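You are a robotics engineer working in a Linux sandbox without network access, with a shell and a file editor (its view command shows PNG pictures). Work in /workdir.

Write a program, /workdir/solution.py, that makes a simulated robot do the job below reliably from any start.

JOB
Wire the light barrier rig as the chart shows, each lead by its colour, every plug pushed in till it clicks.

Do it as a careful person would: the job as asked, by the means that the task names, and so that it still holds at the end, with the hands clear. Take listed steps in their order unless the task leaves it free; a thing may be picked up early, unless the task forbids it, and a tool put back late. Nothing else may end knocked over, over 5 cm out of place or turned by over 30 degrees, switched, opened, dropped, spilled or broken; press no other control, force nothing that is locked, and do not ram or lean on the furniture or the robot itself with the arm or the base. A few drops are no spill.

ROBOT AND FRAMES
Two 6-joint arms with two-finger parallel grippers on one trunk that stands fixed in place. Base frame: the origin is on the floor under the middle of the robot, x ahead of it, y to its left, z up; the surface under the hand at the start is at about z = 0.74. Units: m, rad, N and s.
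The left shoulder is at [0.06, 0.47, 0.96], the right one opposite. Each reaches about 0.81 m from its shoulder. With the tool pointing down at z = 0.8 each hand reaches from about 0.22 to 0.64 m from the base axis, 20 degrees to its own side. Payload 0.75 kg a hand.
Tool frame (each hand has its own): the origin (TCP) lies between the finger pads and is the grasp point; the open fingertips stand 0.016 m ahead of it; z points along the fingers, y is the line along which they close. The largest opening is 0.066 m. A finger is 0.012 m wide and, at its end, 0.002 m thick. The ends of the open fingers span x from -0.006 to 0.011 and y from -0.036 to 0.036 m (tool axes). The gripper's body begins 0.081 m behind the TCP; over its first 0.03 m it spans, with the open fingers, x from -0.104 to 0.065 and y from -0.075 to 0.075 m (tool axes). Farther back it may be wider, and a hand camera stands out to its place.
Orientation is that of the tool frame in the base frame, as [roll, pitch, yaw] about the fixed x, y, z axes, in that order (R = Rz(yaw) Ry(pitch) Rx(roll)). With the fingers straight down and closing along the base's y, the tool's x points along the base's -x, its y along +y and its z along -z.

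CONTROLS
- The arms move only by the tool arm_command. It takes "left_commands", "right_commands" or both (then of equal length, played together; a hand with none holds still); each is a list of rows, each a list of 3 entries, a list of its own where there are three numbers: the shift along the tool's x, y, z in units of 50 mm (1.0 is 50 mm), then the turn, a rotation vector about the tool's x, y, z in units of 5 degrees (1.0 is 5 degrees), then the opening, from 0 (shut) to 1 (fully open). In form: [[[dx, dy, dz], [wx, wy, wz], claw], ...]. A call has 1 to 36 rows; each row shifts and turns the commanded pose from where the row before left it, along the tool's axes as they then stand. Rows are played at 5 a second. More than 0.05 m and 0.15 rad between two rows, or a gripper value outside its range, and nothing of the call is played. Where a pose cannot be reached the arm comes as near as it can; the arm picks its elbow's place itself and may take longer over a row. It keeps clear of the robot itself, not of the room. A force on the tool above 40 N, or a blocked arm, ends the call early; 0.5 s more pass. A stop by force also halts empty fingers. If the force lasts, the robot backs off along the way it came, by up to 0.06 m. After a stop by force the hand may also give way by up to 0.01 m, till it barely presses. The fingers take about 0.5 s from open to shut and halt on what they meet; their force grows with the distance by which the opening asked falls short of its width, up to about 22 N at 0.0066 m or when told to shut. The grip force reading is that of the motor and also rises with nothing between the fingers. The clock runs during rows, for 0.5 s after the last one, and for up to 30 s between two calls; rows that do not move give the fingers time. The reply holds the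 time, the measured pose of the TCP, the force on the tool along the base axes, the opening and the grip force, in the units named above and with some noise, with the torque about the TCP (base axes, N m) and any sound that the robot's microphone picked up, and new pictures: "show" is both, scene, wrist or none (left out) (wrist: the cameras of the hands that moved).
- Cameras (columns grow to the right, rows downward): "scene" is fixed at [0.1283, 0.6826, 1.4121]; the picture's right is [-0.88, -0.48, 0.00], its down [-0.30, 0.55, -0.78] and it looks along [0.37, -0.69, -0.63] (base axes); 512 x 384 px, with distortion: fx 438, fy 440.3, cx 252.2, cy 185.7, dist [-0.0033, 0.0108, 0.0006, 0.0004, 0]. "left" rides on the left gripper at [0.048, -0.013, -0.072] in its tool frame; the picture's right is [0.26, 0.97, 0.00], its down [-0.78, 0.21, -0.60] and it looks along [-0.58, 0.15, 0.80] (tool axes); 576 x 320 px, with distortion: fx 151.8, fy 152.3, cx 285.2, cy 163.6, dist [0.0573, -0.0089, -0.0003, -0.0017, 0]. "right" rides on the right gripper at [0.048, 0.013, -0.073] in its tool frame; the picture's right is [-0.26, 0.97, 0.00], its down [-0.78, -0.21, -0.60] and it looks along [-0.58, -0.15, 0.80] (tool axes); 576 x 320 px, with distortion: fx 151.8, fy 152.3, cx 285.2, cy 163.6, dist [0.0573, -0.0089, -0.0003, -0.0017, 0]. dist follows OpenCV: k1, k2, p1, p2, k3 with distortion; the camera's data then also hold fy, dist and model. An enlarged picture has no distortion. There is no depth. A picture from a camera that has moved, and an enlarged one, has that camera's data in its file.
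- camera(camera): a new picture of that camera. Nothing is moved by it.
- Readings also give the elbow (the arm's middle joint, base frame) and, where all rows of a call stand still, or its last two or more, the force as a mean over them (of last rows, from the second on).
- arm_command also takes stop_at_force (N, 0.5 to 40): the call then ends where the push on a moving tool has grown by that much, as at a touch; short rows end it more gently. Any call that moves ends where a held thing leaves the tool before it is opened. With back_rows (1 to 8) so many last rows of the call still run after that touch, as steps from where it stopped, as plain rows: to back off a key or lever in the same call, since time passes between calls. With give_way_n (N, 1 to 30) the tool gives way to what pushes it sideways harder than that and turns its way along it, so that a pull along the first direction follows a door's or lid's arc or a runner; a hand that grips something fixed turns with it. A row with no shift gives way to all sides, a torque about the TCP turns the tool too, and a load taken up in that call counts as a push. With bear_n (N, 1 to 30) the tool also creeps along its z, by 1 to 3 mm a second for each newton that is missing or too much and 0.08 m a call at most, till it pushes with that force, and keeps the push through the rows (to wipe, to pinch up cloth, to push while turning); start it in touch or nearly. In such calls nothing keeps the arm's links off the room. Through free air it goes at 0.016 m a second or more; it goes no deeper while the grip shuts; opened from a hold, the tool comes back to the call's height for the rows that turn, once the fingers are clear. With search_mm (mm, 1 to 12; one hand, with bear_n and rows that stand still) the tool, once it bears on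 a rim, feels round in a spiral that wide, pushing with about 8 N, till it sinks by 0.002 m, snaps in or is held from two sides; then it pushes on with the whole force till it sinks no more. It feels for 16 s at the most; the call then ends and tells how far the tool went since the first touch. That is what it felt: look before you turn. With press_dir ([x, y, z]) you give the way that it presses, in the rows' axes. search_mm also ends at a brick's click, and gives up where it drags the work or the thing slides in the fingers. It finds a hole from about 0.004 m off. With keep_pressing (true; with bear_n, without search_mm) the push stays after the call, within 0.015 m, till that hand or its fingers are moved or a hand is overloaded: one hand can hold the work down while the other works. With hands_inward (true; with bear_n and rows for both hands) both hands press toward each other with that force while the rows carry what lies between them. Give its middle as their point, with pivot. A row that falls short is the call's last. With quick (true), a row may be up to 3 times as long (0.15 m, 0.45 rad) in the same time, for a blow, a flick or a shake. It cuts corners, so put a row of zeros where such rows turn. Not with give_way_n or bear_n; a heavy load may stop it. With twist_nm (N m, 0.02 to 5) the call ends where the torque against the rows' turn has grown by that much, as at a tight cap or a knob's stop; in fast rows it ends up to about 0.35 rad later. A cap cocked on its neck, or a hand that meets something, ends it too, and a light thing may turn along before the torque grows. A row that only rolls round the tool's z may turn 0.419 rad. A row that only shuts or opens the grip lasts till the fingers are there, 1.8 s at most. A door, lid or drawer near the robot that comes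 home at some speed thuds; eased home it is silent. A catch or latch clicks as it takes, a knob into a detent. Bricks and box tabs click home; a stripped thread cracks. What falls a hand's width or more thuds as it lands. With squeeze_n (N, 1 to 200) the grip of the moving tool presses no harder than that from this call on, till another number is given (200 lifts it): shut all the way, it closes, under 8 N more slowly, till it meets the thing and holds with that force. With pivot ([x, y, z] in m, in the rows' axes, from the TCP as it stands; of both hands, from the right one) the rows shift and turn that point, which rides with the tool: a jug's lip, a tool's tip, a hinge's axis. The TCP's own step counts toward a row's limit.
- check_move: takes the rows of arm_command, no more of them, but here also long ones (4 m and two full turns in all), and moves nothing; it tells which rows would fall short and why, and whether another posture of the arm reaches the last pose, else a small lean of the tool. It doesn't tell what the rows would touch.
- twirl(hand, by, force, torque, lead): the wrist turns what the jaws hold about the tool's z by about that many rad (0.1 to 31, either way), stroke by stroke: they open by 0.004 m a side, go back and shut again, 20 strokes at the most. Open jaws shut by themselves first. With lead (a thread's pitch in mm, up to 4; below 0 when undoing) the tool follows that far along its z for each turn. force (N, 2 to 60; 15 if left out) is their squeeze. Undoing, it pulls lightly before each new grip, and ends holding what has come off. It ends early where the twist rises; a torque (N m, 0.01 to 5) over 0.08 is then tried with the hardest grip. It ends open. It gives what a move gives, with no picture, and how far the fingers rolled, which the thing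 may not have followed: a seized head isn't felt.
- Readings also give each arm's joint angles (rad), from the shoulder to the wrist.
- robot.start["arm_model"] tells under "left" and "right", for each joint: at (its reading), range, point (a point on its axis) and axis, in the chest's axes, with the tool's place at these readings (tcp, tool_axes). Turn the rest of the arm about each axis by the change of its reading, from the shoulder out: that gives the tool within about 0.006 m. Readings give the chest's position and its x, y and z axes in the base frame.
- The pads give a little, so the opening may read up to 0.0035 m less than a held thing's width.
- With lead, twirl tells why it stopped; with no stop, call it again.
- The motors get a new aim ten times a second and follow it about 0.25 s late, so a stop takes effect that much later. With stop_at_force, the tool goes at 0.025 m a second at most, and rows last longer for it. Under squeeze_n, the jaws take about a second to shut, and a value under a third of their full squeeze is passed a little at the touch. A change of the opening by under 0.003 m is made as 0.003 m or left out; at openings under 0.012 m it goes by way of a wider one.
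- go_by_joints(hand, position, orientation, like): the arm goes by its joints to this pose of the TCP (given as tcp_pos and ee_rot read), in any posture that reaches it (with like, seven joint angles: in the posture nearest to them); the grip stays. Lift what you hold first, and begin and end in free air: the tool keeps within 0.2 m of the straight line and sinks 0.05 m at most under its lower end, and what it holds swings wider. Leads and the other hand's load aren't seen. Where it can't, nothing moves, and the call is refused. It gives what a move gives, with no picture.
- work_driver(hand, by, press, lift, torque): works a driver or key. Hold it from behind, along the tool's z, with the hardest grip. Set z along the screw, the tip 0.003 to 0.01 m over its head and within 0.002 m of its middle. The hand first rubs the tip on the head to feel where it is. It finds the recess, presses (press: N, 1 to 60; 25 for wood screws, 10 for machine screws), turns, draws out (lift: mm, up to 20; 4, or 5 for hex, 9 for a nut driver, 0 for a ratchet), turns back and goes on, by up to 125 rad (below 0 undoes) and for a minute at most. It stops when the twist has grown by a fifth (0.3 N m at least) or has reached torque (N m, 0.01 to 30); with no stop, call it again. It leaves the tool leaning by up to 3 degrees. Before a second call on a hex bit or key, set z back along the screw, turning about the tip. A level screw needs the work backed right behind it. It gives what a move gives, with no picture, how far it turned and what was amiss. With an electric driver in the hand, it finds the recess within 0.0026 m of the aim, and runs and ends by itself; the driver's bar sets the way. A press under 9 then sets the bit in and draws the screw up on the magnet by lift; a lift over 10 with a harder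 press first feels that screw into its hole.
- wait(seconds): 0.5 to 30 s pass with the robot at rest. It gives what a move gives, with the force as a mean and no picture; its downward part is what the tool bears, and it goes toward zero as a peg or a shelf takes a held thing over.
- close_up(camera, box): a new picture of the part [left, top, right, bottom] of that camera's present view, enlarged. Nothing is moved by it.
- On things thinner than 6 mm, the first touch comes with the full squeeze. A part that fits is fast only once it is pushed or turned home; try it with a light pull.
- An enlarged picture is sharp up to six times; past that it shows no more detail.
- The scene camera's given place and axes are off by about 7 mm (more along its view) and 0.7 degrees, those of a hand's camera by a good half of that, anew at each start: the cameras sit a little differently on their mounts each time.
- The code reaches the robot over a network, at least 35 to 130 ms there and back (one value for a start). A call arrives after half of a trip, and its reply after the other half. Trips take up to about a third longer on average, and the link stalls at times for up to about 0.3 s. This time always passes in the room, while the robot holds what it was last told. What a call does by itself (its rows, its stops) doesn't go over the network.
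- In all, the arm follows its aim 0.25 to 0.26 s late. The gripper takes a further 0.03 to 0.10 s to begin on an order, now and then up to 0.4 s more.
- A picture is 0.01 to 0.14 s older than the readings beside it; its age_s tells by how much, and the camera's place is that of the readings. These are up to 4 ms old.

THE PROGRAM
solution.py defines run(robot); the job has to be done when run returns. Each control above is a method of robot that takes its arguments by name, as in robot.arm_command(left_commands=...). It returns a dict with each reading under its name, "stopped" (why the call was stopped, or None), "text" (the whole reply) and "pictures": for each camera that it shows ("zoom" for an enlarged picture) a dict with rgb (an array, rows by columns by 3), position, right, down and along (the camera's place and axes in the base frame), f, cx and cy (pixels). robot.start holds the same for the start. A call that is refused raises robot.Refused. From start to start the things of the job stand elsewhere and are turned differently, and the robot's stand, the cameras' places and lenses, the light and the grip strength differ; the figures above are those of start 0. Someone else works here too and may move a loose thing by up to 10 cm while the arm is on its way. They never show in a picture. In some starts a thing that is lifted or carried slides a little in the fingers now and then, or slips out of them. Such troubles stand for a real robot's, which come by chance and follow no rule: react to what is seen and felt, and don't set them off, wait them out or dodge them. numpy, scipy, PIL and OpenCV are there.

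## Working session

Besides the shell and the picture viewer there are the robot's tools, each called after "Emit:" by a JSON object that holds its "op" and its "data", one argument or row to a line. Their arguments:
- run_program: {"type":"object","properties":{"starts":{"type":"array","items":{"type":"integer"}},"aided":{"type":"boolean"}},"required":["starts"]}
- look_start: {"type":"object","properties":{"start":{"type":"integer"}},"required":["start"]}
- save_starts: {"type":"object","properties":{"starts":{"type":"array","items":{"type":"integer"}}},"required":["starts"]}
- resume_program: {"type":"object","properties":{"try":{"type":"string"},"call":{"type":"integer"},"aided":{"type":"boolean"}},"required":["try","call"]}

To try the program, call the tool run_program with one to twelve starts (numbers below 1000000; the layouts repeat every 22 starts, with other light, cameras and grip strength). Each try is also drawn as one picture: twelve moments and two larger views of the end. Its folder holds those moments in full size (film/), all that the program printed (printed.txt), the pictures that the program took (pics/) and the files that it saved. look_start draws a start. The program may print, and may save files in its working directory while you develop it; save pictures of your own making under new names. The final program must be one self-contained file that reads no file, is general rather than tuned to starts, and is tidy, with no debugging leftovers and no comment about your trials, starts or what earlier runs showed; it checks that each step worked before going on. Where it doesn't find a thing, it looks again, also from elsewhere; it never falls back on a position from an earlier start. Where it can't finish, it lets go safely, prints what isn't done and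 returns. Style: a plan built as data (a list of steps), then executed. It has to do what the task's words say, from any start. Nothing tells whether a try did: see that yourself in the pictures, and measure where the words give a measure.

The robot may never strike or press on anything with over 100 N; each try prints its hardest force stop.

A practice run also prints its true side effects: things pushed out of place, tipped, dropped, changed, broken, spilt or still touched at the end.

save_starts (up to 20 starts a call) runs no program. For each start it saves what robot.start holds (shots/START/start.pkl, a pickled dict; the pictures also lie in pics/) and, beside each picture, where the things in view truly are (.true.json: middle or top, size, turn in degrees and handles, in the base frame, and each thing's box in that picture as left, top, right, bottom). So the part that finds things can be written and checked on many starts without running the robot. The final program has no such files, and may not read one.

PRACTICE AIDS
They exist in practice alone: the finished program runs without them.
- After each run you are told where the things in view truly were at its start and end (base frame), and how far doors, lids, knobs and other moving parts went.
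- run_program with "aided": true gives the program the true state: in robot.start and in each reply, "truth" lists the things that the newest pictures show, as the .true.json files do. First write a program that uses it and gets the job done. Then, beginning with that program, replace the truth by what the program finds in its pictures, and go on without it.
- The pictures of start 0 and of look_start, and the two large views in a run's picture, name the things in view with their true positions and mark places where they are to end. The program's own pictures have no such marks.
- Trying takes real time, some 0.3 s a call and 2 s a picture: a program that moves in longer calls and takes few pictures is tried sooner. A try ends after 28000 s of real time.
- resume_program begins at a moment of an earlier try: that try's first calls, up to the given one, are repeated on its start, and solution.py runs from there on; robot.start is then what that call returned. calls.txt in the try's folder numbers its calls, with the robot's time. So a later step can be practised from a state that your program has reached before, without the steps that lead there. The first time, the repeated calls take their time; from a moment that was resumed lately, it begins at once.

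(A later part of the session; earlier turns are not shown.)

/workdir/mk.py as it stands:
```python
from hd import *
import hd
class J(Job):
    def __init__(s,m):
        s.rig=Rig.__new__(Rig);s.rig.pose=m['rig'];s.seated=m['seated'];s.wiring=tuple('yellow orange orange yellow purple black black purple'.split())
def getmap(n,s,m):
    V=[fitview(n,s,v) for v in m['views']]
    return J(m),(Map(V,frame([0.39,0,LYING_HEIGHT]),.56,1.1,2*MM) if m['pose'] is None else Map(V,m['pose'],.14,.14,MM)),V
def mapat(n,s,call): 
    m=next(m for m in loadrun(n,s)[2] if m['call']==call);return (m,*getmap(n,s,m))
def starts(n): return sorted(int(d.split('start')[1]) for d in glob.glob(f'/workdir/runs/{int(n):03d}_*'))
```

```bash
cd /workdir && wc -l src/*.py && python brief.py 24 2>&1 | head -150
```

```text
    1 src/0_dev.py
  176 src/a_geom.py
  211 src/b_arm.py
  105 src/c_see.py
  142 src/d_rig.py
  147 src/e_plugs.py
   88 src/f_grips.py
  542 src/g_job.py
 1412 total
== 024_start0  3y+
0y l: m125 L31 DRAW <snap>
4p r: m167 R28 c0.18 !fingers_did_not_close_[176]
4p r: m188 R31 DRAW <snap> 7p+
6b r: m268 L31 lay(350,-90,-50) m292 R31 <snap>
5b r: m333 L31 lay(365,30,25) m357 R40 c0.17 <snap>
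1o l: m396 R31 lay(395,75,50) m419 m429 R40 lay(410,45,25) m453 m463 L25 DRAW <snap>
2o l: m503 m513 TUG 55 0.12 R0 PULL [268 -62] [405 -96] m534 R46 DRAW lay(410,45,0) m559 L28 <snap> SEATED 8 END [609 t=674] real 910 cpu 69
== 024_start1  3y+
0y l: m125 L31 DRAW <snap>
4p r: m166 R31 <40N> ![191] lay(440,-30,0) EMPTY 4 4p+
7p r: m248 R40 c0.13 <snap>
6b r: m288 m298 L40 DRAW lay(380,-75,-50) m322 R31 <snap>
5b r: m362 L37 lay(395,-45,0) m386 R40 <snap>
1o l: m425 R22 c0.33 lay(365,60,50) <40N> ![434] lay(395,30,25) 1o+
2o l: m489 TUG 64 0.00 L0 PULL [295  -6] [344 164] m510 L31/20/-8/0 <snap> EMPTY 4
4p r: m568 L31 c0.13 lay(350,30,0) m593 R31 <snap> SEATED 8 END [645 t=695] real 994 cpu 67
== 024_start10 
3y l: m87 L16/20/-35/0 c0.11 lay(410,30,-25) <LOST> ![96] 3y+
0y l: m148 TUG 30 0.00 L0/0/8/0 PULL [268 196] [444 239] m169 L40 c0.13 DRAW <snap> 4p+ 7p+
6b r: m289 L31 lay(350,-45,-50) m313 m323 R31/20/8/0 <snap> 5b+
1o l: m400 R25 lay(395,90,50) m423 m433 L28 <LOST> ![442] 1o+
2o l: m493 TUG 70 0.00 R0 c0.21 PULL [434 -42] [314  97] m515 L28 <snap> SEATED 8 END [568 t=642] real 831 cpu 64
== 024_start14 
3y l: m87 L16/20/-35/0 c0.12 lay(380,60,-25) m110 L28 <snap> 0y+
4p r: m188 R25/20/26/0 lay(380,-30,25) m212 R31 <snap>
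7p r: m250 R72/20/8/0 lay(365,15,50) m273 R28 <snap>
6b r: m313 L31 lay(350,-30,-25) m337 m347 R31 <snap>
5b r: m387 L31 lay(350,-15,25) mat0.96 m411 R31 <snap>
1o l: m451 R19 c0.30 lay(350,75,50) <40N> ![460]
1o l: m472 R16 c0.20 lay(365,45,25) m495 L28 <snap>
2o l: m535 R37/0/-8/0 lay(335,-15,-50) m559 L28 <snap> EMPTY 5
5b r: m618 m628 TUG 32 0.30 R0 PULL [ 258 -135] [ 362 -305] m650 m660 TUG 1 0.55 !no_hand_get_black_lead[660]
5b r: m669 m679 TUG 1 0.55 !no_hand_get_black_lead[679]
5b r: m688 m698 TUG 1 0.55 !no_hand_get_black_lead[698] EMPTY 5 SEATED 7 END [719 t=794] real 1144 cpu 86
== 024_start19 
3y l: m83 L31/20/-26/0 lay(380,75,-25) m106 L25 c0.05 <snap>
0y l: m146 L72 DRAW lay(410,120,-25) m170 L31 <snap>
4p r: m210 m220 R72/20/35/0 lay(380,-75,25) m243 R31 <snap>
7p r: m282 R46/20/17/0 c0.14 lay(410,-45,50) m305 R25 c0.12 <OUT OF REACH> !right_hand_fell_short[327] lay(410,-240,0) EMPTY 7 7p+
6b r: m388 L31 lay(395,-75,-25) mat0.92 m412 !lead_not_where_seen[417]
6b r: m426 R31 c0.32 !does_not_sit_right_in_[436] lay(395,-120,0) mat0.93 6b+
5b r: m490 R31 MISS MISS MISS !socket_does_not_show[534] lay(395,-60,0) mat0.92 EMPTY 5
5b r: m551 R25 c0.17 !socket_does_not_show[562] lay(395,30,50) mat0.96
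5b r: m579 R34 !socket_does_not_show[590] lay(410,-90,0) mat0.92 <LOST>
1o l: m604 L31/20/8/0 c0.06 <snap>
2o l: m646 L40 c0.23 <snap> EMPTY 5 5b+ SEATED 8 END [750 t=858] real 1210 cpu 79
== 024_start20  3y+
0y l: m126 L25 c0.07 <snap>
4p l: m164 R31/20/17/0 lay(395,75,25) m190 L28 <snap>
7p r: m229 TUG 70 0.00 R0/20/-26/0 PULL [ 279 -143] [ 300 -269] m253 R40/20/8/0 c0.22 <snap>
6b r: m291 L31 lay(410,-90,-50) m315 R31 <snap>
5b r: m354 !fingers_have_no_room_t[357]
5b r: m366 m376 TUG 70 0.00 R0 !fingers_did_not_close_[384]
5b r: m396 R84 c0.25 DRAW <40N> ![405] lay(425,-75,0)
1o l: m420 m430 R46/20/35/0 c0.21 lay(395,45,-25) m455 L31 <snap>
2o l: m496 R16 lay(425,30,0) m520 L31 <snap> EMPTY 4 EMPTY 5
4p l: m580 R46/20/-8/0 c0.06 DRAW lay(395,75,25) m604 L31 <snap> 5b+ SEATED 8 END [696 t=761] real 1068 cpu 77
== 024_start21 
3y l: m84 L31/20/-26/0 lay(380,75,-25) m107 L28 <snap>
0y l: m148 L72 c0.10 lay(335,30,-50) m171 L28 <snap>
4p l: m213 R31 lay(365,90,50) m237 L31 <snap>
7p r: m277 R31 DRAW <snap>
6b r: m319 m329 L34 lay(365,-90,-50) <pop> m352 m362 !black_lead_does_not_sh[362]
6b r: m371 m381 !black_lead_does_not_sh[381]
6b r: m390 m400 !black_lead_does_not_sh[400]
5b r: m409 m419 !black_lead_does_not_sh[419]
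5b r: m428 m438 !black_lead_does_not_sh[438]
5b r: m447 m457 !black_lead_does_not_sh[457]
1o l: m466 R34 DRAW lay(395,105,50) m491 L31/20/-8/0 <snap>
2o l: m533 R16/20/17/0 lay(410,60,0) m557 L25 <snap> HANGS 0 JAM EMPTY 3 EMPTY 5 EMPTY 6
3y l: m633 R31 lay(410,-60,-50) m656 L31 <snap> 6b+
5b r: m747 m757 TUG 70 0.00 L0/20/8/0 PULL [389  62] [292 -81] m778 R37 <snap> SEATED 8 END [831 t=869] real 1216 cpu 102
== 024_start3 
3y l: m86 L22/20/-26/0 lay(380,90,-25) m109 L31 <snap>
0y l: m147 L78 DRAW lay(395,-15,-25) mat0.95 m171 L31 <snap>
4p r: m212 R78/20/17/0 lay(335,45,50) m236 R31 <snap>
7p r: m274 R16 lay(350,30,25) m297 R31 c0.16 !fingers_did_not_close_[305] 7p+
6b r: m356 L31 lay(380,0,-25) m380 m390 R31 <snap>
5b r: m429 TUG 70 0.00 L0 PULL [309  41] [315 216] m451 L31 lay(335,30,50) m474 R31 <snap>
1o l: m514 R72 DRAW lay(380,15,0) m539 L31 <snap>
2o l: m579 m589 !fingers_have_no_room_t[591]
2o l: m600 TUG 70 0.00 R0 PULL [337 -69] [294  77] m621 TUG 26 0.00 L0 PULL [294  59] [353 218] m643 L25/20/8/0 <snap> HANGS 6 JAM SEATED 8 END [710 t=771] real 987 cpu 81
== 024_start5 
3y l: m85 L31 c0.13 <snap>
0y l: m123 L31 DRAW <snap> 4p+ 7p+
6b r: m242 L31 lay(395,-60,-50) m266 R31 <snap>
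5b r: m306 L25/20/-17/0 lay(395,0,25) m330 R16 lay(425,0,50) <40N> ![340] lay(410,-30,25) <40N>
5b r: <pop, pop> m354 R28 DRAW <snap>
1o l: m393 R16 lay(395,90,50) <40N> ![402] lay(410,60,25) <40N>
1o l: m416 R25 c0.19 lay(410,90,50) m439 L31 <snap>
2o l: m479 R25 lay(440,-30,-25) <pop> m503 L25 c0.14 !fingers_did_not_close_[512] 2o+ EMPTY 0 EMPTY 3 EMPTY 4 HANGS 7 JAM 3y+
0y l: m637 L34 MISS <snap> 4p+ SEATED 8 END [737 t=800] real 1070 cpu 74
== 024_start6  3y+
0y l: m124 R31/20/26/0 DRAW lay(410,-15,-25) m149 L31 <snap> 4p+
7p r: m229 R31 DRAW <snap>
6b r: m269 L31 lay(395,-60,-50) m293 R31 <snap>
5b r: m333 L31 lay(365,30,50) m357 R31 <snap>
1o l: m395 R16/20/-17/0 c0.11 lay(395,75,50) m418 L31 <snap>
2o l: m459 R31 lay(395,45,0) m483 L31 <snap> HANGS 0 JAM HANGS 6 JAM SEATED 8 END [570 t=617] real 809 cpu 56
== 024_start7  3y+ 0y+ 4p+ 7p+
6b r: m246 L31 lay(395,-60,-50) m270 R31 <snap>
5b r: m310 L37 lay(425,15,25) m334 L31 lay(440,-15,0) m357 R31/20/8/0 <40N> ![383] <pop> lay(350,-75,0) EMPTY 5 5b+
1o l: m440 R31 lay(410,60,25) m463 L31 <snap>
2o l: m503 R37/20/35/0 c0.19 lay(410,90,-25) <LOST> ![513]
2o l: m525 R16 lay(335,-30,-50) <BLOCKED> ![534] lay(350,-60,-50)
2o l: m549 L31 <LOST> ![559] HANGS 0 JAM EMPTY 2 EMPTY 6
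6b r: m607 R31 !socket_does_not_show[618] lay(425,-150,0)
6b r: m633 R31 !socket_does_not_show[644] lay(470,-120,0)
6b r: m659 R31 !socket_does_not_show[670] lay(440,-180,0) 2o+ EMPTY 6 SEATED 7 END [734 t=838] real 1122 cpu 77
== 024_start8  3y+
0y l: m126 TUG 70 0.00 L0 PULL [463 149] [334 141] m147 L31 <snap> 4p+
7p r: m227 L72/20/-8/0 c0.28 DRAW lay(395,-30,25) m253 R31 <snap>
6b r: m293 L31 lay(410,-60,-25) m317 R31 <snap> 5b+
1o l: m396 R31 lay(395,105,50) m420 L31 <snap>
2o l: m461 R31/20/17/0 lay(350,45,-25) m485 L31 DRAW <snap> SEATED 8 END [536 t=564] real 765 cpu 55
```

```bash
cd /workdir && ls; ls src; cat brief.py; cat stops.py; cat insp.py
```

```text
aims.py
base.py
brief.py
build.py
det.py
devtail.py
e1.py
ed.py
hd.py
insp.py
kin.py
lay.py
maps.py
mk.py
mont.py
old
pics
pics.py
pushes.py
runs
sc.py
shots
showlog.py
solution.py
src
start0
stops.py
t1.py
t2.py
t3.py
t4.py
t5.py
t6.py
t7.py
tr.py
v
vis.py
x1.py
0_dev.py
a_geom.py
b_arm.py
c_see.py
d_rig.py
e_plugs.py
f_grips.py
g_job.py
import sys,re,glob
def brief(f,only=None):
    o='';on=only is None
    for l in open(f):
        w=l.split()
        if not w: continue
        if w[0]=='SOCKET':
            on=only is None or w[1] in only
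            if on:o+='\n%s%s %s:'%(w[1],w[2][0],w[3][0])
            continue
        if not on and w[0]!='END': continue
        if w[0]=='survey': o+=' m%s'%w[-2][1:]+''.join('(%d,%d,%d)'%tuple(map(float,x.split(','))) for x in re.findall(r'\[(-?[\d.]+, -?[\d.]+, -?\d+)\]',l) if only)
        elif w[0]=='grip': v=[float(x) for x in re.findall(r'\[(.*?)\]',l)[0].split()];g=' %s%d'%(w[1][0].upper(),v[0])+('/%d/%d/%d'%tuple(v[1:]) if v[1:]!=[20,0,0] else '')+(' c'+w[-1] if float(w[-1])>.04 else '')
        elif w[0]=='down': o+=g
        elif w[0]=='lay': v=re.findall(r'-?[\d.]+',l);o+=' lay(%d,%d,%d)'%tuple(map(float,v[:3]))+(' mat'+v[3] if float(v[3])<.97 else '')
        elif w[0]=='HOIST': o+=' H'+w[2].strip('].')
        elif w[0]=='SETBACK': o+=' !'+('' if 'stopped' in l else '_'.join(x for x in w[1:-2] if x not in('the','plug','is','it','was','can','at'))[:22])+w[-2]+']'
        elif w[0]=='!!': o+=' <'+('40N' if 'limit' in l else 'LOST' if 'left the tool' in l else 'BLOCKED' if 'blocked' in l else ' '.join(x for x in w[2:] if x!='None')[:70])+'>'
        elif w[0][0].isupper() and w[0] not in('CAL','CHART','F','Could') or 'Error' in l: o+=' '+l.strip()
    if not only: o=re.sub(r'\n(\d\w) \w:( m\d+)+ [LR][23]\d(/20/-?8/0)? <snap>',r' \1+',o)
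    return o
if __name__=='__main__':
  for a in sys.argv[2:] or ['*']:
    s,*only=a.split(':')
    for f in sorted(glob.glob(f'runs/{int(sys.argv[1]):03d}_start{s}/out.txt')): print('==',f.split('/')[1],brief(f,only[0] if only else None))
from hd import *
np.set_printoptions(precision=2)
n=sys.argv[1]
for d in sorted(glob.glob(f'runs/{int(n):03d}_*')):
    s=d.split('start')[1]
    if sys.argv[2:] and s not in sys.argv[2:]: continue
    L=loadrun(n,s)[0];k=0
    for i,(nm,kw,r) in enumerate(L):
        if nm=='arm_command' and (r['stopped'] or 'out of reach' in r['text']):
            h='left' if 'left_commands' in kw else 'right'
            t=[l for l in r['text'].splitlines() if 'out of reach' in l or 'stopped' in l]
            k+=1
            if k<8: print(s,i,h[0],len(kw[h+'_commands']),np.round(np.array(r[h+'_tcp_pos'])*1e3).astype(int),np.delete(r[h+'_joint angles'],2),re.sub(r'\((left|right) hand\)|; the commanded pose is now the measured one|\(the readings.*?\)','',' | '.join(t))[:170])
from mk import *
n=int(sys.argv[1])
for s in starts(n):
    L,F,M=loadrun(n,s);H={}
    for c,(nm,kw,r) in enumerate(L):
        for t in r.get('truth') or []:
            if 'plug' in t['name'] and nm=='close_up':
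                p=placed(inv(M[-1]['rig']),t['centre'])*1e3;k=abs(p[1]-SOCKET_PLACES*1e3).argmin()
                if abs(p[1]-SOCKET_PLACES[k]*1e3)<7 and abs(p[2])<4 and p[0]>-40:
                    h=H.setdefault(int(k),[]);x=round(t['centre'][0]*1e3)
                    if not h or h[-1][1]!=x: h.append((c,x))
    print(s,' '.join('%d:%s'%(k,'>'.join('%d'%x+('@%d'%c if i else '') for i,(c,x) in enumerate(H[k]))) for k in sorted(H)))
```

```bash
cd /workdir && cat src/g_job.py | head -290
```

```text
# ----------------------------------------------------------------------------------- the job
# Stations are x, y, z (m), yaw, pitch, roll (degrees) for the left hand.

PARKING = (0.30, 0.42, 1.05, -15, 0)
SURVEY_STATIONS = ((0.35, 0.13, 1.08, -11, -11, -18), (0.38, 0.13, 1.08, -16, 7, -14), (0.41, 0.13, 1.08, -20, 24, -8))
RIG_STATIONS = ((0.36, 0.13, 0.94, -15, 46), (0.40, 0.06, 0.95, -15, 52), (0.32, 0.08, 0.93, -15, 50))
CALIBRATION_STATIONS = ((-0.10, 0.12, 0.86, 15, 35, -25), (-0.15, 0.25, 0.85, 0, 45),  # x, y from the rig
                        (-0.12, 0.12, 0.93, -70, 15), (-0.20, 0.38, 0.98, -45, 35))
CARRY_HEIGHT, SWING_HEIGHT = TABLE + 0.14, TABLE + 0.26
FINGER_BOX = (170, 85, 406, 216)


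class Job:
    """The robot at the bench, with what it has found out and done so far."""

    def __init__(self, robot):
        self.arms = [Arm(robot, "right"), Arm(robot, "left")]
        self.rig, self.wiring, self.sightings = None, None, []
        self.active, self.approach, self.grip, self.table = None, None, None, None
        self.seated, self.home_depths = set(), {}
        self.colour, self.letdowns, self.laid = None, [], []

    def park(self, arm):
        arm.move(shifted(arm.pose, max(0, 0.9 - arm.pose[2, 3]) * UP), arm.station(*PARKING))

    def use(self, arm):
        """Let this arm have the bench to itself."""
        if self.active not in (None, arm):
            self.park(self.active)
        self.active = arm

    def tune_camera(self, arm):
        views = [arm.zoom(FINGER_BOX)]
        for station in SURVEY_STATIONS + RIG_STATIONS:
            arm.move(arm.station(*station))
            views.append(arm.zoom(FINGER_BOX))
            if station == SURVEY_STATIONS[1]:
                balance_colours(arm)
            if station in RIG_STATIONS and (shift := camera_shift(views)) is not None:
                arm.mount_twist[:3] = shift
                return
        raise Setback(f"the {arm.side} camera does not show its fingers")

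    def find_rig(self, arm):
        for station in RIG_STATIONS:
            arm.move(arm.station(*station))
            if (block := find_block(arm.look_wide())) is None:
                continue
            view = arm.look_at(block + lattice([-0.07, 0.0], [-0.13, 0.13], [0.0]))
            if (ports := find_ports(view)) is not None:
                self.rig = self.rig or Rig(ports)
                self.sightings += [(view, socket, pixel) for socket, pixel in zip(PORTS, view.project(ports))]
                calibrate(self.rig, self.arms, self.sightings)
                return
        raise Setback(f"the {arm.side} camera does not show the rig")

    def sight_sockets(self, arm):
        """Take the bearings of up to four sockets from where the hand is, and calibrate anew."""
        field, sockets = arm.present_view(), self.rig.sockets
        shown = np.flatnonzero(field.shows_freely(sockets, margin=4 * MM)
                               & (unit(sockets - field.origin) @ self.rig.inward > 0.4))
        n = len(self.sightings)  #dev
        for socket in shown[np.linspace(0, len(shown) - 1, min(4, len(shown))).round().astype(int)]:
            view = arm.look_around(sockets[socket], 25 * MM)
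            if (ring := fit_ring(view, sockets[socket], self.rig.inward)) is not None:
                self.sightings.append((view, socket, view.project(ring)))
        calibrate(self.rig, self.arms, self.sightings)
        r = calibrate(self.rig, self.arms, self.sightings)  #dev
        print('  cal', shown, [int(s[1]) for s in self.sightings[n:]], np.round(r[2 * n:], 1), 'rms %.2f' % r.std())  #dev

    def measure_rig(self, arm):
        """Calibrate the arm by taking the sockets' bearings from several postures."""
        self.use(arm)
        self.tune_camera(arm)
        self.find_rig(arm)
        self.sight_sockets(arm)
        for x, y, z, *angles in CALIBRATION_STATIONS:
            x, y, _ = placed(self.rig.pose, [x, arm.sign * y, 0])
            arm.move(arm.station(x, max(arm.sign * y, 0.1), z, *angles))
            self.sight_sockets(arm)
        print('CAL', arm.side, arm.joint_errors * 1e3, arm.mount_twist * 1e3, self.rig.pose[:2, 3] * 1e3, '%.1f' % (yaw_of(self.rig.inward) / DEG), now())  #dev

    def read_wiring(self):
        arm, face = self.active, self.rig.pose[0, 3]
        for station in ((face - 0.14, 0.10, 1.03, -20, 60), (face - 0.18, 0.16, 1.0, -15, 68), (face - 0.1, 0.04, 1.06, -20, 55)):
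            arm.move(arm.station(*station))
            if wiring := read_chart(arm.look_wide(), self.rig):
                print('CHART', [c for _, c in DEBUG[-1].most_common(3)], ''.join(c[0] for c in wiring))  #dev
                self.wiring = wiring
                return
        raise Setback("the chart cannot be read")

    def other_end(self, socket):
        return next(other for other, colour in enumerate(self.wiring) if colour == self.wiring[socket] and other != socket)

    @property
    def loose_ends(self):
        return 2 - sum(self.wiring[socket] == self.colour for socket in self.seated)

    def survey(self):
        """Map the bench, by one hand's camera or both, and give the loose plugs of the lead in work."""
        views = []
        for arm in sorted(self.arms, key=lambda arm: arm is not self.active):
            self.use(arm)
            arm.claw = 1.0
            for station in SURVEY_STATIONS[::-1]:
                self.travel(arm, arm.station(*station))
                views += arm.look_wide()
            self.table = Map(views, frame([0.39, 0, LYING_HEIGHT]), 0.56, 1.1, 2 * MM)
            DEBUG.clear()  #dev
            plugs = self.table.plugs(self.colour, self.free_floor(self.table))
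            print(' survey', arm.side, self.colour, np.array(DEBUG) * 100, [(placed(p, [-.0325, 0, 0])[:2] * 1e3).round().tolist() + [round(yaw_of(p[:3, 0]) / DEG)] for p in plugs], now())  #dev
            cv2.imwrite('map%03d.jpg' % (len(LOG) - 1), np.clip(self.table.image[::-1, :, ::-1], 0, 255).astype(np.uint8))  #dev
            note_map(self, views, self.colour)  #dev
            if len(plugs) >= self.loose_ends:
                break
        return plugs[:self.loose_ends + sum(self.letdowns_at(plug) > 0 for plug in plugs)]

    def letdowns_at(self, plug, arm=None, grip=None):
        """How many picks have failed at this place, of all or of those like the one given."""
        return sum(norm(place - plug[:3, 3]) < 15 * MM and (grip is None or (hand is arm and abs(back - grip.back) < 8 * MM))
                   for place, hand, back in self.letdowns)

    def free_floor(self, table):
        """The map's cells that show neither the rig nor a plug seated in it."""
        rise = (SOCKET_HEIGHT - LYING_HEIGHT) / np.maximum(table.eyes[..., 2:] - LYING_HEIGHT, 0.1)
        x, y, _ = np.moveaxis(self.rig.local(table.grid + rise * (table.eyes - table.grid)), -1, 0)
        free = self.rig.local(table.grid)[..., 0] < -5 * MM
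        for socket in self.seated:
            free &= (x < -PLUG_LENGTH) | (abs(y - SOCKET_PLACES[socket]) > 15 * MM)
        return free

    def overhead(self, arm, pose, height):
        """A pose in free air, at least at that height, drawn back from this one along its fingers."""
        spot = placed(pose, [0, 0, max(0, height - pose[2, 3]) / pose[2, 2]])
        spot[0] = np.clip(spot[0], 0.28, self.rig.pose[0, 3] - 0.08)
        choices = [frame(place, pose[:3, :3]) for place in np.linspace(spot, [0.33, 0.25 * arm.sign, spot[2]], 20)]
        return next((choice for choice in choices if arm.chain.leeway(choice) > 0.08), shifted(pose, 30 * MM * UP))

    def travel(self, arm, *goals):
        """Go up, across, and down through the goals.

        A lead whose other end is loose is carried high, so that its bend swings round in the air
        and does not shove that end about.
        """
        height = SWING_HEIGHT if self.grip and self.loose_ends == 2 else CARRY_HEIGHT
        if norm(arm.pose[:3, 3] - goals[0][:3, 3]) > 40 * MM:
            goals = (self.overhead(arm, arm.pose, height), self.overhead(arm, goals[0], height), *goals)
        arm.move(*goals)

    def fits(self, arm, tool, leeway=0.1):
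        return (headroom(tool, self.rig, self.seated) > 2 * MM and stand_clearance(tool) > -4 * MM
                and arm.chain.leeway(tool) > leeway
                and stand_clearance(arm.chain.pose(arm.chain.solve(tool) - arm.joint_errors)) > 0)

    def choose_approach(self, socket):
        """The arm, and the pitch and roll of its hand, that best push a plug into this socket."""
        def merit(approach):
            held = Grip(USUAL_BACK, approach.pitch).held
            tool = pushing_pose(self.rig.sockets[socket] + HOME_DEPTH * self.rig.inward, self.rig.inward, approach.roll, held)
            return (min(approach.arm.chain.leeway(tool), 0.22) + 30 * min(headroom(tool, self.rig, self.seated), 5 * MM)
                    + approach.arm.sign * tool[1, 3] - 0.1 * abs(approach.roll) - 0.2 * approach.pitch)

        return max((Approach(arm, pitch * DEG, -arm.sign * roll * DEG)
                    for arm in self.arms for pitch in (20, 30) for roll in (0, 8, 16, 24, 32)), key=merit)

    def choose_grip(self, table, targets, ranks, backs, arms, present=None):
        """The target, arm and grip that serve best: clear of other things, and fit for pushing in if that can be.

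        ranks tell how much less each target is wanted. None if all grips are out of reach or too crowded.
        """
        options = []
        for (target, rank), back in itertools.product(zip(targets, ranks), backs):
            clutter = 1 - table.share(["mat"], Grip(back, 0).footprint(target))
            for arm, angles in itertools.product(arms, GRIP_ATTITUDES):
                grip = Grip(back, *angles)
                doubt = 6 * clutter + 0.4 * self.letdowns_at(target) + 0.8 * self.letdowns_at(target, arm, grip)
                cost = (rank + doubt + (not self.approach.takes(arm, grip)) - 0.3 * arm.sign * target[1, 3]
                        + min(1e3 * (back - USUAL_BACK) ** 2, 10 * back) + 0.1 * abs(grip.turn)
                        + 0.4 * abs(grip.roll) + 0.4 * abs(grip.pitch - self.approach.pitch)
                        + (2 * norm(angles - astuple(present)[1:]) if present else 0))
                if doubt < 1.6 + 0.3 * len(self.laid) + 0.6 * bool(present):
                    options.append((cost, target, arm, grip))
        for cost, target, arm, grip in sorted(options, key=lambda option: option[0]):
            if self.fits(arm, grip.tool(target)) and self.fits(arm, grip.tool(target, 45), 0.03):
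                print('  grip', arm.side, 'cost %.2f' % cost, np.array([grip.back * 1e3, grip.pitch / DEG, grip.roll / DEG, grip.turn / DEG]), 'clutter %.2f' % (1 - table.share(["mat"], grip.footprint(target))))  #dev
                return target, arm, grip
        return None

    def look_closely(self, arm, target, grip, leeway):
        """A map of the mat round the target, and the target's pose as it shows within leeway (mm) of where it was."""
        middle = target @ frame([-min(grip.back, USUAL_BACK), 0, 0])
        view = arm.look_around(middle[:3, 3], (28 + leeway) * MM + max(0, grip.back - PLUG_LENGTH))
        patch = Map([view], middle, 0.14, 0.14, MM)
        note_map(self, [view], self.colour, middle)  #dev
        if grip.back == 0:
            found, share = patch.cable_near(self.colour, target, np.arange(-leeway, leeway + 1), np.arange(-30, 31, 5), (-12, 13))
            found = found if share > 0.4 else None
        else:
            guesses = patch.plugs(self.colour, self.free_floor(patch)) if leeway > 10 else []
            guess = min(guesses, default=target, key=lambda plug: norm(plug[:3, 3] - target[:3, 3]))
            found = fit_plug(view, guess, self.colour, (2, 2, 2.5, 4, 5) if guesses else (2, 2, 1.5, 3, 3))
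        if found is None:
            raise Setback("the lead is not where it was seen")
        print('  look', twist_between(target, found) * 1e3, 'truth', truth_of(self.colour, found), now())  #dev
        return patch, found

    def pick_up(self, target, arm, grip):
        """Look at a plug or a spot of cable from ever nearer, and close the fingers on it."""
        self.use(arm)
        letdown = (target[:3, 3], arm, grip.back)
        try:
            for _ in range(2):
                arm.claw, present = HOVER_OPENING / FULL_OPENING, grip
                self.travel(arm, grip.tool(target, 45))
                patch, target = self.look_closely(arm, target, grip, 22)
                if not (choice := self.choose_grip(patch, [target], [0], GRIP_PLACES if grip.back else [0], [arm], grip)):
                    raise Setback("the fingers have no room there")
                if astuple(grip := choice[2])[1:] == astuple(present)[1:]:
                    break
            arm.claw = grip.opening / FULL_OPENING
            arm.edge_to(grip.tool(target, 23), gain=1)
            target = self.look_closely(arm, target, grip, 5)[1]
            for gap in (12, 4, 0):
                arm.edge_to(grip.tool(target, gap), gain=0.7)
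                print('   down', gap, twist_between(grip.tool(target), arm.pose)[:3] @ target[:3, :3] * 1e3, end='')  #dev
            print()  #dev
            self.close_on(arm, grip)
        except Setback:
            self.letdowns.append(letdown)
            raise
        self.grip = grip
        if grip.back:
            self.draw_back(arm, patch, target)

    def close_on(self, arm, grip):
        arm.set_opening(0)
        print('  opening %.1f' % (arm.reading("opening") * 1e3), arm.reading("grasp_force"))  #dev
        if not grip.fits_opening(arm.reading("opening")):
            raise Setback("the fingers did not close on the lead alone")

    def draw_back(self, arm, patch, plug):
        """Draw the plug out backward if a cable crosses its front, on which it would hook when lifted."""
        length = self.grip.back + 15 * MM
        crossing = length * patch.flanks(COLOURS, plug, (-self.grip.back / MM, 15), (10, 19))
        away = shifted(arm.pose, 3 * MM * UP - length * heading(yaw_of(plug[:3, 0])))
        print('  front %.1f' % (crossing * 1e3))  #dev
        if crossing > 2.5 * MM and self.fits(arm, away, 0.03):
            print('DRAW')  #dev
            arm.move(away, stride=12 * MM)

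    def tug(self, plugs):
        """Take the cable, and drag its loose end into the open from where it is hidden or cannot be gripped."""
        boots = [self.rig.sockets[socket] - (PLUG_LENGTH - HOME_DEPTH) * self.rig.inward
                 for socket in self.seated if self.wiring[socket] == self.colour]
        if plugs:
            course = self.table.trace(self.colour, plugs[0] @ frame([-PLUG_LENGTH, 0, 0]) @ ABOUT_TURN)
            course, hidden = [pose @ ABOUT_TURN for pose in course], 0.0
        elif boots:
            course = self.table.trace(self.colour, pointing(self.table.shown_at(boots[0]), -self.rig.inward))[::-1]
            hidden = CABLE_LENGTH - len(course) * TRACE_STEP
        else:
            raise Setback(f"the {self.colour} lead does not show")
        lengths = np.arange(len(course)) * TRACE_STEP
        print('TUG', len(course), '%.2f' % hidden)  #dev
        if not (choice := self.choose_grip(self.table, course[3:40:2], 5 * lengths[3:40:2], [0], self.arms)):
            raise Setback(f"no hand can get at the {self.colour} lead")
        target, arm, grip = choice
        tail = hidden + next(length for pose, length in zip(course, lengths) if pose is target)
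        end, wish = course[0][:3, 3], self.handy_spot(course[0][1, 3])

        def dragged(goal):
            return pointing(goal + (tail + PLUG_LENGTH) * unit(end - goal), end - goal)

        def cost(goal):
            slack = max(0, tail + 0.05 - norm(end - goal))
            strain = sum(max(0, norm(boot - goal) + tail + 0.04 - CABLE_LENGTH) for boot in boots)
            return (norm(placed(dragged(goal), [-USUAL_BACK, 0, 0]) - wish) + 3 * slack + 20 * strain
                    - 0.5 * self.table.share(["mat", self.colour], placed(dragged(goal), PLUG_ROOM)))

        goals = sorted(lattice(np.arange(0.24, self.rig.pose[0, 3] - 0.07, 0.02), np.arange(-0.44, 0.45, 0.02), [LYING_HEIGHT]), key=cost)
        tools = (shifted(grip.tool(target, 15), goal - target[:3, 3]) for goal in goals)
        if (tool := next((tool for tool in tools if self.fits(arm, tool, 0.15)), None)) is None:
            raise Setback("there is no room to pull the lead")
        self.pick_up(target, arm, grip)
        print('PULL', (target[:2, 3] * 1e3).astype(int), (tool[:2, 3] * 1e3).astype(int))  #dev
        self.laid.append(dragged(tool[:3, 3])[:3, 3])
        arm.move(arm.pose @ frame([0, 0, -45 * MM]), tool @ frame([0, 0, -35 * MM]), tool, stride=15 * MM)
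        self.let_go()
```

```bash
cd /workdir && cat src/g_job.py | tail -n +291
```

```text
    def handy_spot(self, y):
        """Where, near that y, a plug lies well for the arm that is to push it in."""
        side = self.approach.arm.sign
        return np.array([self.rig.pose[0, 3] / 2 + 0.115, side * max(side * y, 0.06), LYING_HEIGHT])

    def let_go(self):
        arm, self.grip = self.active, None
        arm.relax()
        arm.set_opening(max(24 * MM, arm.reading("opening")))
        arm.move(arm.pose @ frame([0, 0, -15 * MM]), arm.pose @ frame([0, 0, -35 * MM]), stride=12 * MM)

    def lay_down(self):
        """Lay the held plug on free mat where the arm that is to push it in can take it."""
        arm, grip, approach = self.active, self.grip, self.approach
        wish = self.handy_spot(0.6 * arm.pose[1, 3])
        slant = np.clip(np.cos(grip.turn) * -arm.pose[0, 1], -0.6, 0.6)
        spots = [pointing([x, y, LYING_HEIGHT], heading(yaw * DEG)) for x, y, yaw in lattice(
            np.arange(0.32, self.rig.pose[0, 3] - 0.06, 0.015), np.arange(-0.24, 0.25, 0.015), (-50, -25, 0, 25, 50))]
        spots.sort(key=lambda spot: norm(placed(spot, [-USUAL_BACK, 0, 0]) - wish) + 0.06 * abs(spot[1, 0] - slant)
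                   - 1.5 * self.table.share(["mat"], placed(spot, PLUG_ROOM))
                   + 0.05 * sum(norm(place - spot[:3, 3]) < 30 * MM for place in self.laid))
        for spot in spots:
            retake = Grip(USUAL_BACK + 10 * MM, approach.pitch).tool(spot)
            if self.fits(arm, grip.tool(spot), 0.15) and self.fits(approach.arm, retake, 0.2):
                break
        else:
            raise Setback("there is no room to lay the plug down")
        print('  lay', spot[:2, 3] * 1e3, round(yaw_of(spot[:3, 0]) / DEG), 'mat %.2f' % self.table.share(["mat"], placed(spot, PLUG_ROOM)), now())  #dev
        self.laid.append(spot[:3, 3])
        self.travel(arm, grip.tool(spot, 15))
        for gap in (6, 2):
            arm.edge_to(grip.tool(spot, gap), gain=0.8)
        self.let_go()

    def fetch(self, socket):
        """Get a plug for the socket into the hand that is to push it in, by way of the mat if need be.

        Of two loose ends the left one goes to the left socket, so that the lead is not twisted; but
        an end that lies close to the robot's stand is seen to first, lest it be pushed under it.
        """
        for _ in range(4):
            plugs = self.survey()
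            if self.laid:
                plugs.sort(key=lambda plug: norm(plug[:3, 3] - self.laid[-1]))
            elif plugs:
                middle = np.mean([plug[:3, 3] for plug in plugs], axis=0)
                plugs.sort(key=lambda plug: (plug[:3, 3] - middle) @ plug[:3, 1], reverse=socket < self.other_end(socket))
                hindmost = min(plugs, key=lambda plug: plug[0, 3])
                if hindmost[0, 3] < STAND_FRONT + 0.06 and len(self.letdowns) < 3:
                    plugs = [hindmost]
            if choice := self.choose_grip(self.table, plugs, 1.5 * np.arange(len(plugs)), GRIP_PLACES, self.arms):
                self.pick_up(*choice)
                if self.approach.takes(self.active, self.grip):
                    return
                self.lay_down()
            else:
                self.tug(plugs)
        raise Setback("the plug does not come to lie where it can be gripped well")

    def line_up(self, socket, approach, held):
        """Bring the plug before the socket and look at both: gives the socket's centre and the plug's pose in the hand."""
        arm, inward, hole = approach.arm, self.rig.inward, self.rig.sockets[socket]
        eye = placed(inv(arm.pose), arm.present_view().origin)[1]
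        aside = frame([0, np.sign(eye) * np.clip(1.5 * (abs(eye) - 11 * MM), 0, 14 * MM), 0])
        self.travel(arm, *(pushing_pose(hole - gap * MM * inward + 2 * MM * UP, inward, approach.roll, held) @ aside
                           for gap in (50, 38, 30)))
        view = arm.look_around(placed(arm.pose @ held, [-USUAL_BACK, 0, 0]), 30 * MM)
        plug = fit_plug(view, view.tool @ held, self.wiring[socket], (4, 0.7, 2, 5, 1.5))
        if plug is None or (plug[:3, 3] - view.tool[:3, 3]) @ plug[:3, 0] < 19 * MM:
            raise Setback("the plug does not sit right in the fingers")
        print('  held', DEBUG[-1][2] / [MM, MM, MM, DEG, DEG], 'sup %.2f like %.2f' % DEBUG[-1][3:], 'truth', truth_of(self.wiring[socket], plug), now())  #dev
        ring = fit_ring(arm.look_around(hole, 14 * MM), hole, inward, 12 * MM, 12 * MM)
        if ring is None or norm(ring - hole) > 10 * MM:
            raise Setback("the socket does not show")
        print('  ring', (ring - hole) @ self.rig.pose[:3, :3] * 1e3, 'score %.2f unexpl %.2f blur %.1f' % DEBUG[-1])  #dev
        return ring, inv(view.tool) @ plug

    def enter(self, approach, ring, held):
        """Lead the pin into the socket under a light push, feeling about if it meets the rim; tells whether it is in."""
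        arm, inward = approach.arm, self.rig.inward
        self.tell = lambda tag: print('    ', tag, *(twist_between(pushing_pose(ring, inward, approach.roll, held) @ held, arm.pose @ held).reshape(2, 3) @ self.rig.pose[:3, :3] * [[1e3], [1 / DEG]]), arm.reading('contact_force'))  #dev
        arm.heard.clear()
        arm.edge_to(pushing_pose(ring - 22 * MM * inward, inward, approach.roll, held), gain=1)
        for aside, up in ((0, 0), (0, 1), (0, -1)):
            for reach in (-15, -9, -4, 1.5):
                tip = ring + self.rig.pose[:3, :3] @ [reach, aside, up] * MM
                arm.edge_to(pushing_pose(tip, inward, approach.roll, held))
                self.tell('at %4.1f' % reach)  #dev
            for force in arm.press(inward, (2, 4, 6, 6), ALL_JOINTS):
                self.tell('F %2d' % force)  #dev
                if force == 6 and ((arm.pose @ held)[:3, 3] - ring) @ inward > 2 * MM:
                    return True
            print('MISS')  #dev
            arm.relax()
        return False

    def push_home(self, arm, forces):
        """Push ever harder, and tell whether the plug clicked."""
        for force in arm.press(self.rig.inward, forces, STIFF_ELBOW):
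            self.tell('F %2d' % (force + 6))  #dev
            if "snap" in arm.heard:
                return True
        print('JAM')  #dev
        return False

    def connect(self, socket):
        """Get a plug of the socket's colour and push it in till it clicks."""
        if socket in self.home_depths:
            self.inspect(socket)
        if socket in self.seated:
            return
        if self.colour != self.wiring[socket]:
            self.colour, self.letdowns, self.laid = self.wiring[socket], [], []
        approach = self.approach = self.choose_approach(socket)
        print('SOCKET', socket, self.wiring[socket], approach.arm.side, approach.pitch / DEG, approach.roll / DEG, now())  #dev
        self.fetch(socket)
        arm, held = approach.arm, self.grip.held
        for _ in range(3):
            ring, held = self.line_up(socket, approach, held)
            self.home_depths[socket] = np.inf
            if self.enter(approach, ring, held) and self.push_home(arm, range(2, 22, 2)):
                self.letdowns, self.laid = [], []
                return self.note_seated(socket, approach)
            self.draw_out(arm)
        raise Setback("the plug did not click")

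    def draw_out(self, arm):
        arm.relax()
        arm.move(shifted(arm.pose, -30 * MM * self.rig.inward), stride=8 * MM)

    def plug_in(self, socket, approach):
        """Look at the socket from close by: the pose of the plug in it, or None if it is empty."""
        arm, hole, inward = approach.arm, self.rig.sockets[socket], self.rig.inward
        grasp = pushing_pose(hole, inward, approach.roll, Grip(USUAL_BACK, approach.pitch).held)
        self.use(arm)
        for offset in ([0, 0, -45], [10, 12, -60], [-8, -12, -60]):
            arm.claw = HOVER_OPENING / FULL_OPENING
            self.travel(arm, grasp @ frame(np.multiply(offset, MM)))
            view = arm.look_around(hole - 22 * MM * inward, 36 * MM)
            plug = fit_plug(view, pointing(hole + 8 * MM * inward, inward), self.wiring[socket], (3, 1.5, 1.5, 3, 2))
            print('  inspect', socket, None if plug is None else (plug[:3, 3] - hole) @ self.rig.pose[:3, :3] * 1e3, now())  #dev
            if plug is not None or fit_ring(view, hole, inward, 10 * MM, 10 * MM) is not None:
                return plug
        raise Setback("neither the socket nor a plug in it shows")

    def note_seated(self, socket, approach):
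        """Let go of the plug that has clicked, and note how deep it then sits."""
        self.seated.add(socket)
        self.home_depths[socket] = HOME_DEPTH
        self.let_go()
        if (plug := self.plug_in(socket, approach)) is None:
            raise Setback("the plug came out again")
        self.home_depths[socket] = self.rig.local(plug[:3, 3])[0]

    def inspect(self, socket):
        """Look whether the socket's plug sits as deep as at its click, and push it home if it does not."""
        approach = self.choose_approach(socket)
        if (plug := self.plug_in(socket, approach)) is None:
            print('EMPTY', socket)  #dev
            self.seated.discard(socket)
            self.home_depths.pop(socket, None)
        elif self.rig.local(plug[:3, 3])[0] < self.home_depths.get(socket, np.inf) - 1 * MM:
            print('HANGS', socket)  #dev
            self.seated.discard(socket)
            self.push_again(socket, approach, plug)
        else:
            self.seated.add(socket)

    def push_again(self, socket, approach, plug):
        arm, grip = approach.arm, Grip(USUAL_BACK + 3 * MM, approach.pitch)
        self.tell = lambda tag: print('    ', tag, self.rig.local((arm.pose @ grip.held)[:3, 3]) * 1e3, arm.reading('contact_force'))  #dev
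        arm.claw = grip.opening / FULL_OPENING
        arm.heard.clear()
        for gap in (22, 11, 4, 0):
            arm.edge_to(pushing_pose(plug[:3, 3], self.rig.inward, approach.roll, grip.held) @ frame([0, 0, -gap * MM]), 0.7)
        arm.set_opening(0)
        if not grip.fits_opening(arm.reading("opening")):
            raise Setback("the fingers did not close on the plug alone")
        if self.push_home(arm, range(4, 21, 2)):
            return self.note_seated(socket, approach)
        self.let_go()
        plug = self.plug_in(socket, approach)
        if plug is None or self.rig.local(plug[:3, 3])[0] < min(self.home_depths.get(socket, np.inf), HOME_DEPTH + MM) - 1.5 * MM:
            raise Setback("the plug does not go home")
        self.seated.add(socket)

    def recover(self):
        """After a setback, lay down what the hand holds and lift it clear."""
        arm = self.active
        try:
            if self.grip and self.grip.back and self.grip.fits_opening(arm.reading("opening")):
                if self.rig.local(arm.pose[:3, 3])[0] > -50 * MM:
                    self.draw_out(arm)
                self.lay_down()
        except Setback:
            arm.move(shifted(arm.pose, (LYING_HEIGHT + 15 * MM - arm.pose[2, 3]) * UP))
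        if arm.claw == 0:
            self.let_go()

    def stand_clear(self):
        for arm in sorted(self.arms, key=lambda arm: arm is not self.active):
            self.park(arm)


# ---------------------------------------------------------------------------------- the plan

@dataclass(frozen=True)
class Step:
    """What is to be done, by which of the job's actions, and how often it may be tried."""
    purpose: str
    action: Callable
    arguments: tuple = ()
    tries: int = 3


def carry_out(job, step):
    """Try the step till it has worked, and tell whether it did."""
    reason = None
    for _ in range(step.tries):
        try:
            if reason:
                job.recover()
            step.action(*step.arguments)
            return True
        except Setback as setback:
            print('  SETBACK', setback, now())  #dev
            reason = setback
    print(f"Could not {step.purpose}: {reason}")
    return False


ORDER = (3, 0, 4, 7, 6, 5, 1, 2)


def run(robot):
    job = Job(robot)
    plan = [Step("move the hands aside", job.stand_clear)]
    plan += [Step(f"measure the rig with the {arm.side} hand", job.measure_rig, (arm,)) for arm in job.arms]
    plan += [Step("read the chart", job.read_wiring)]
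    if all(carry_out(job, step) for step in plan):
        for _ in range(2):
            plan = [Step(f"plug the {job.wiring[socket]} lead into {SOCKET_NAMES[socket]}", job.connect, (socket,), 3)
                    for socket in ORDER if socket not in job.seated]
            plan += [Step(f"check {name}", job.inspect, (socket,)) for socket, name in enumerate(SOCKET_NAMES)]
            for step in plan:
                if not carry_out(job, step):
                    carry_out(job, Step("let go", job.recover))
            if len(job.seated) == len(SOCKET_NAMES):
                break
    carry_out(job, Step("move the hands aside", job.stand_clear))
    print('SEATED', len(job.seated))  #dev
```

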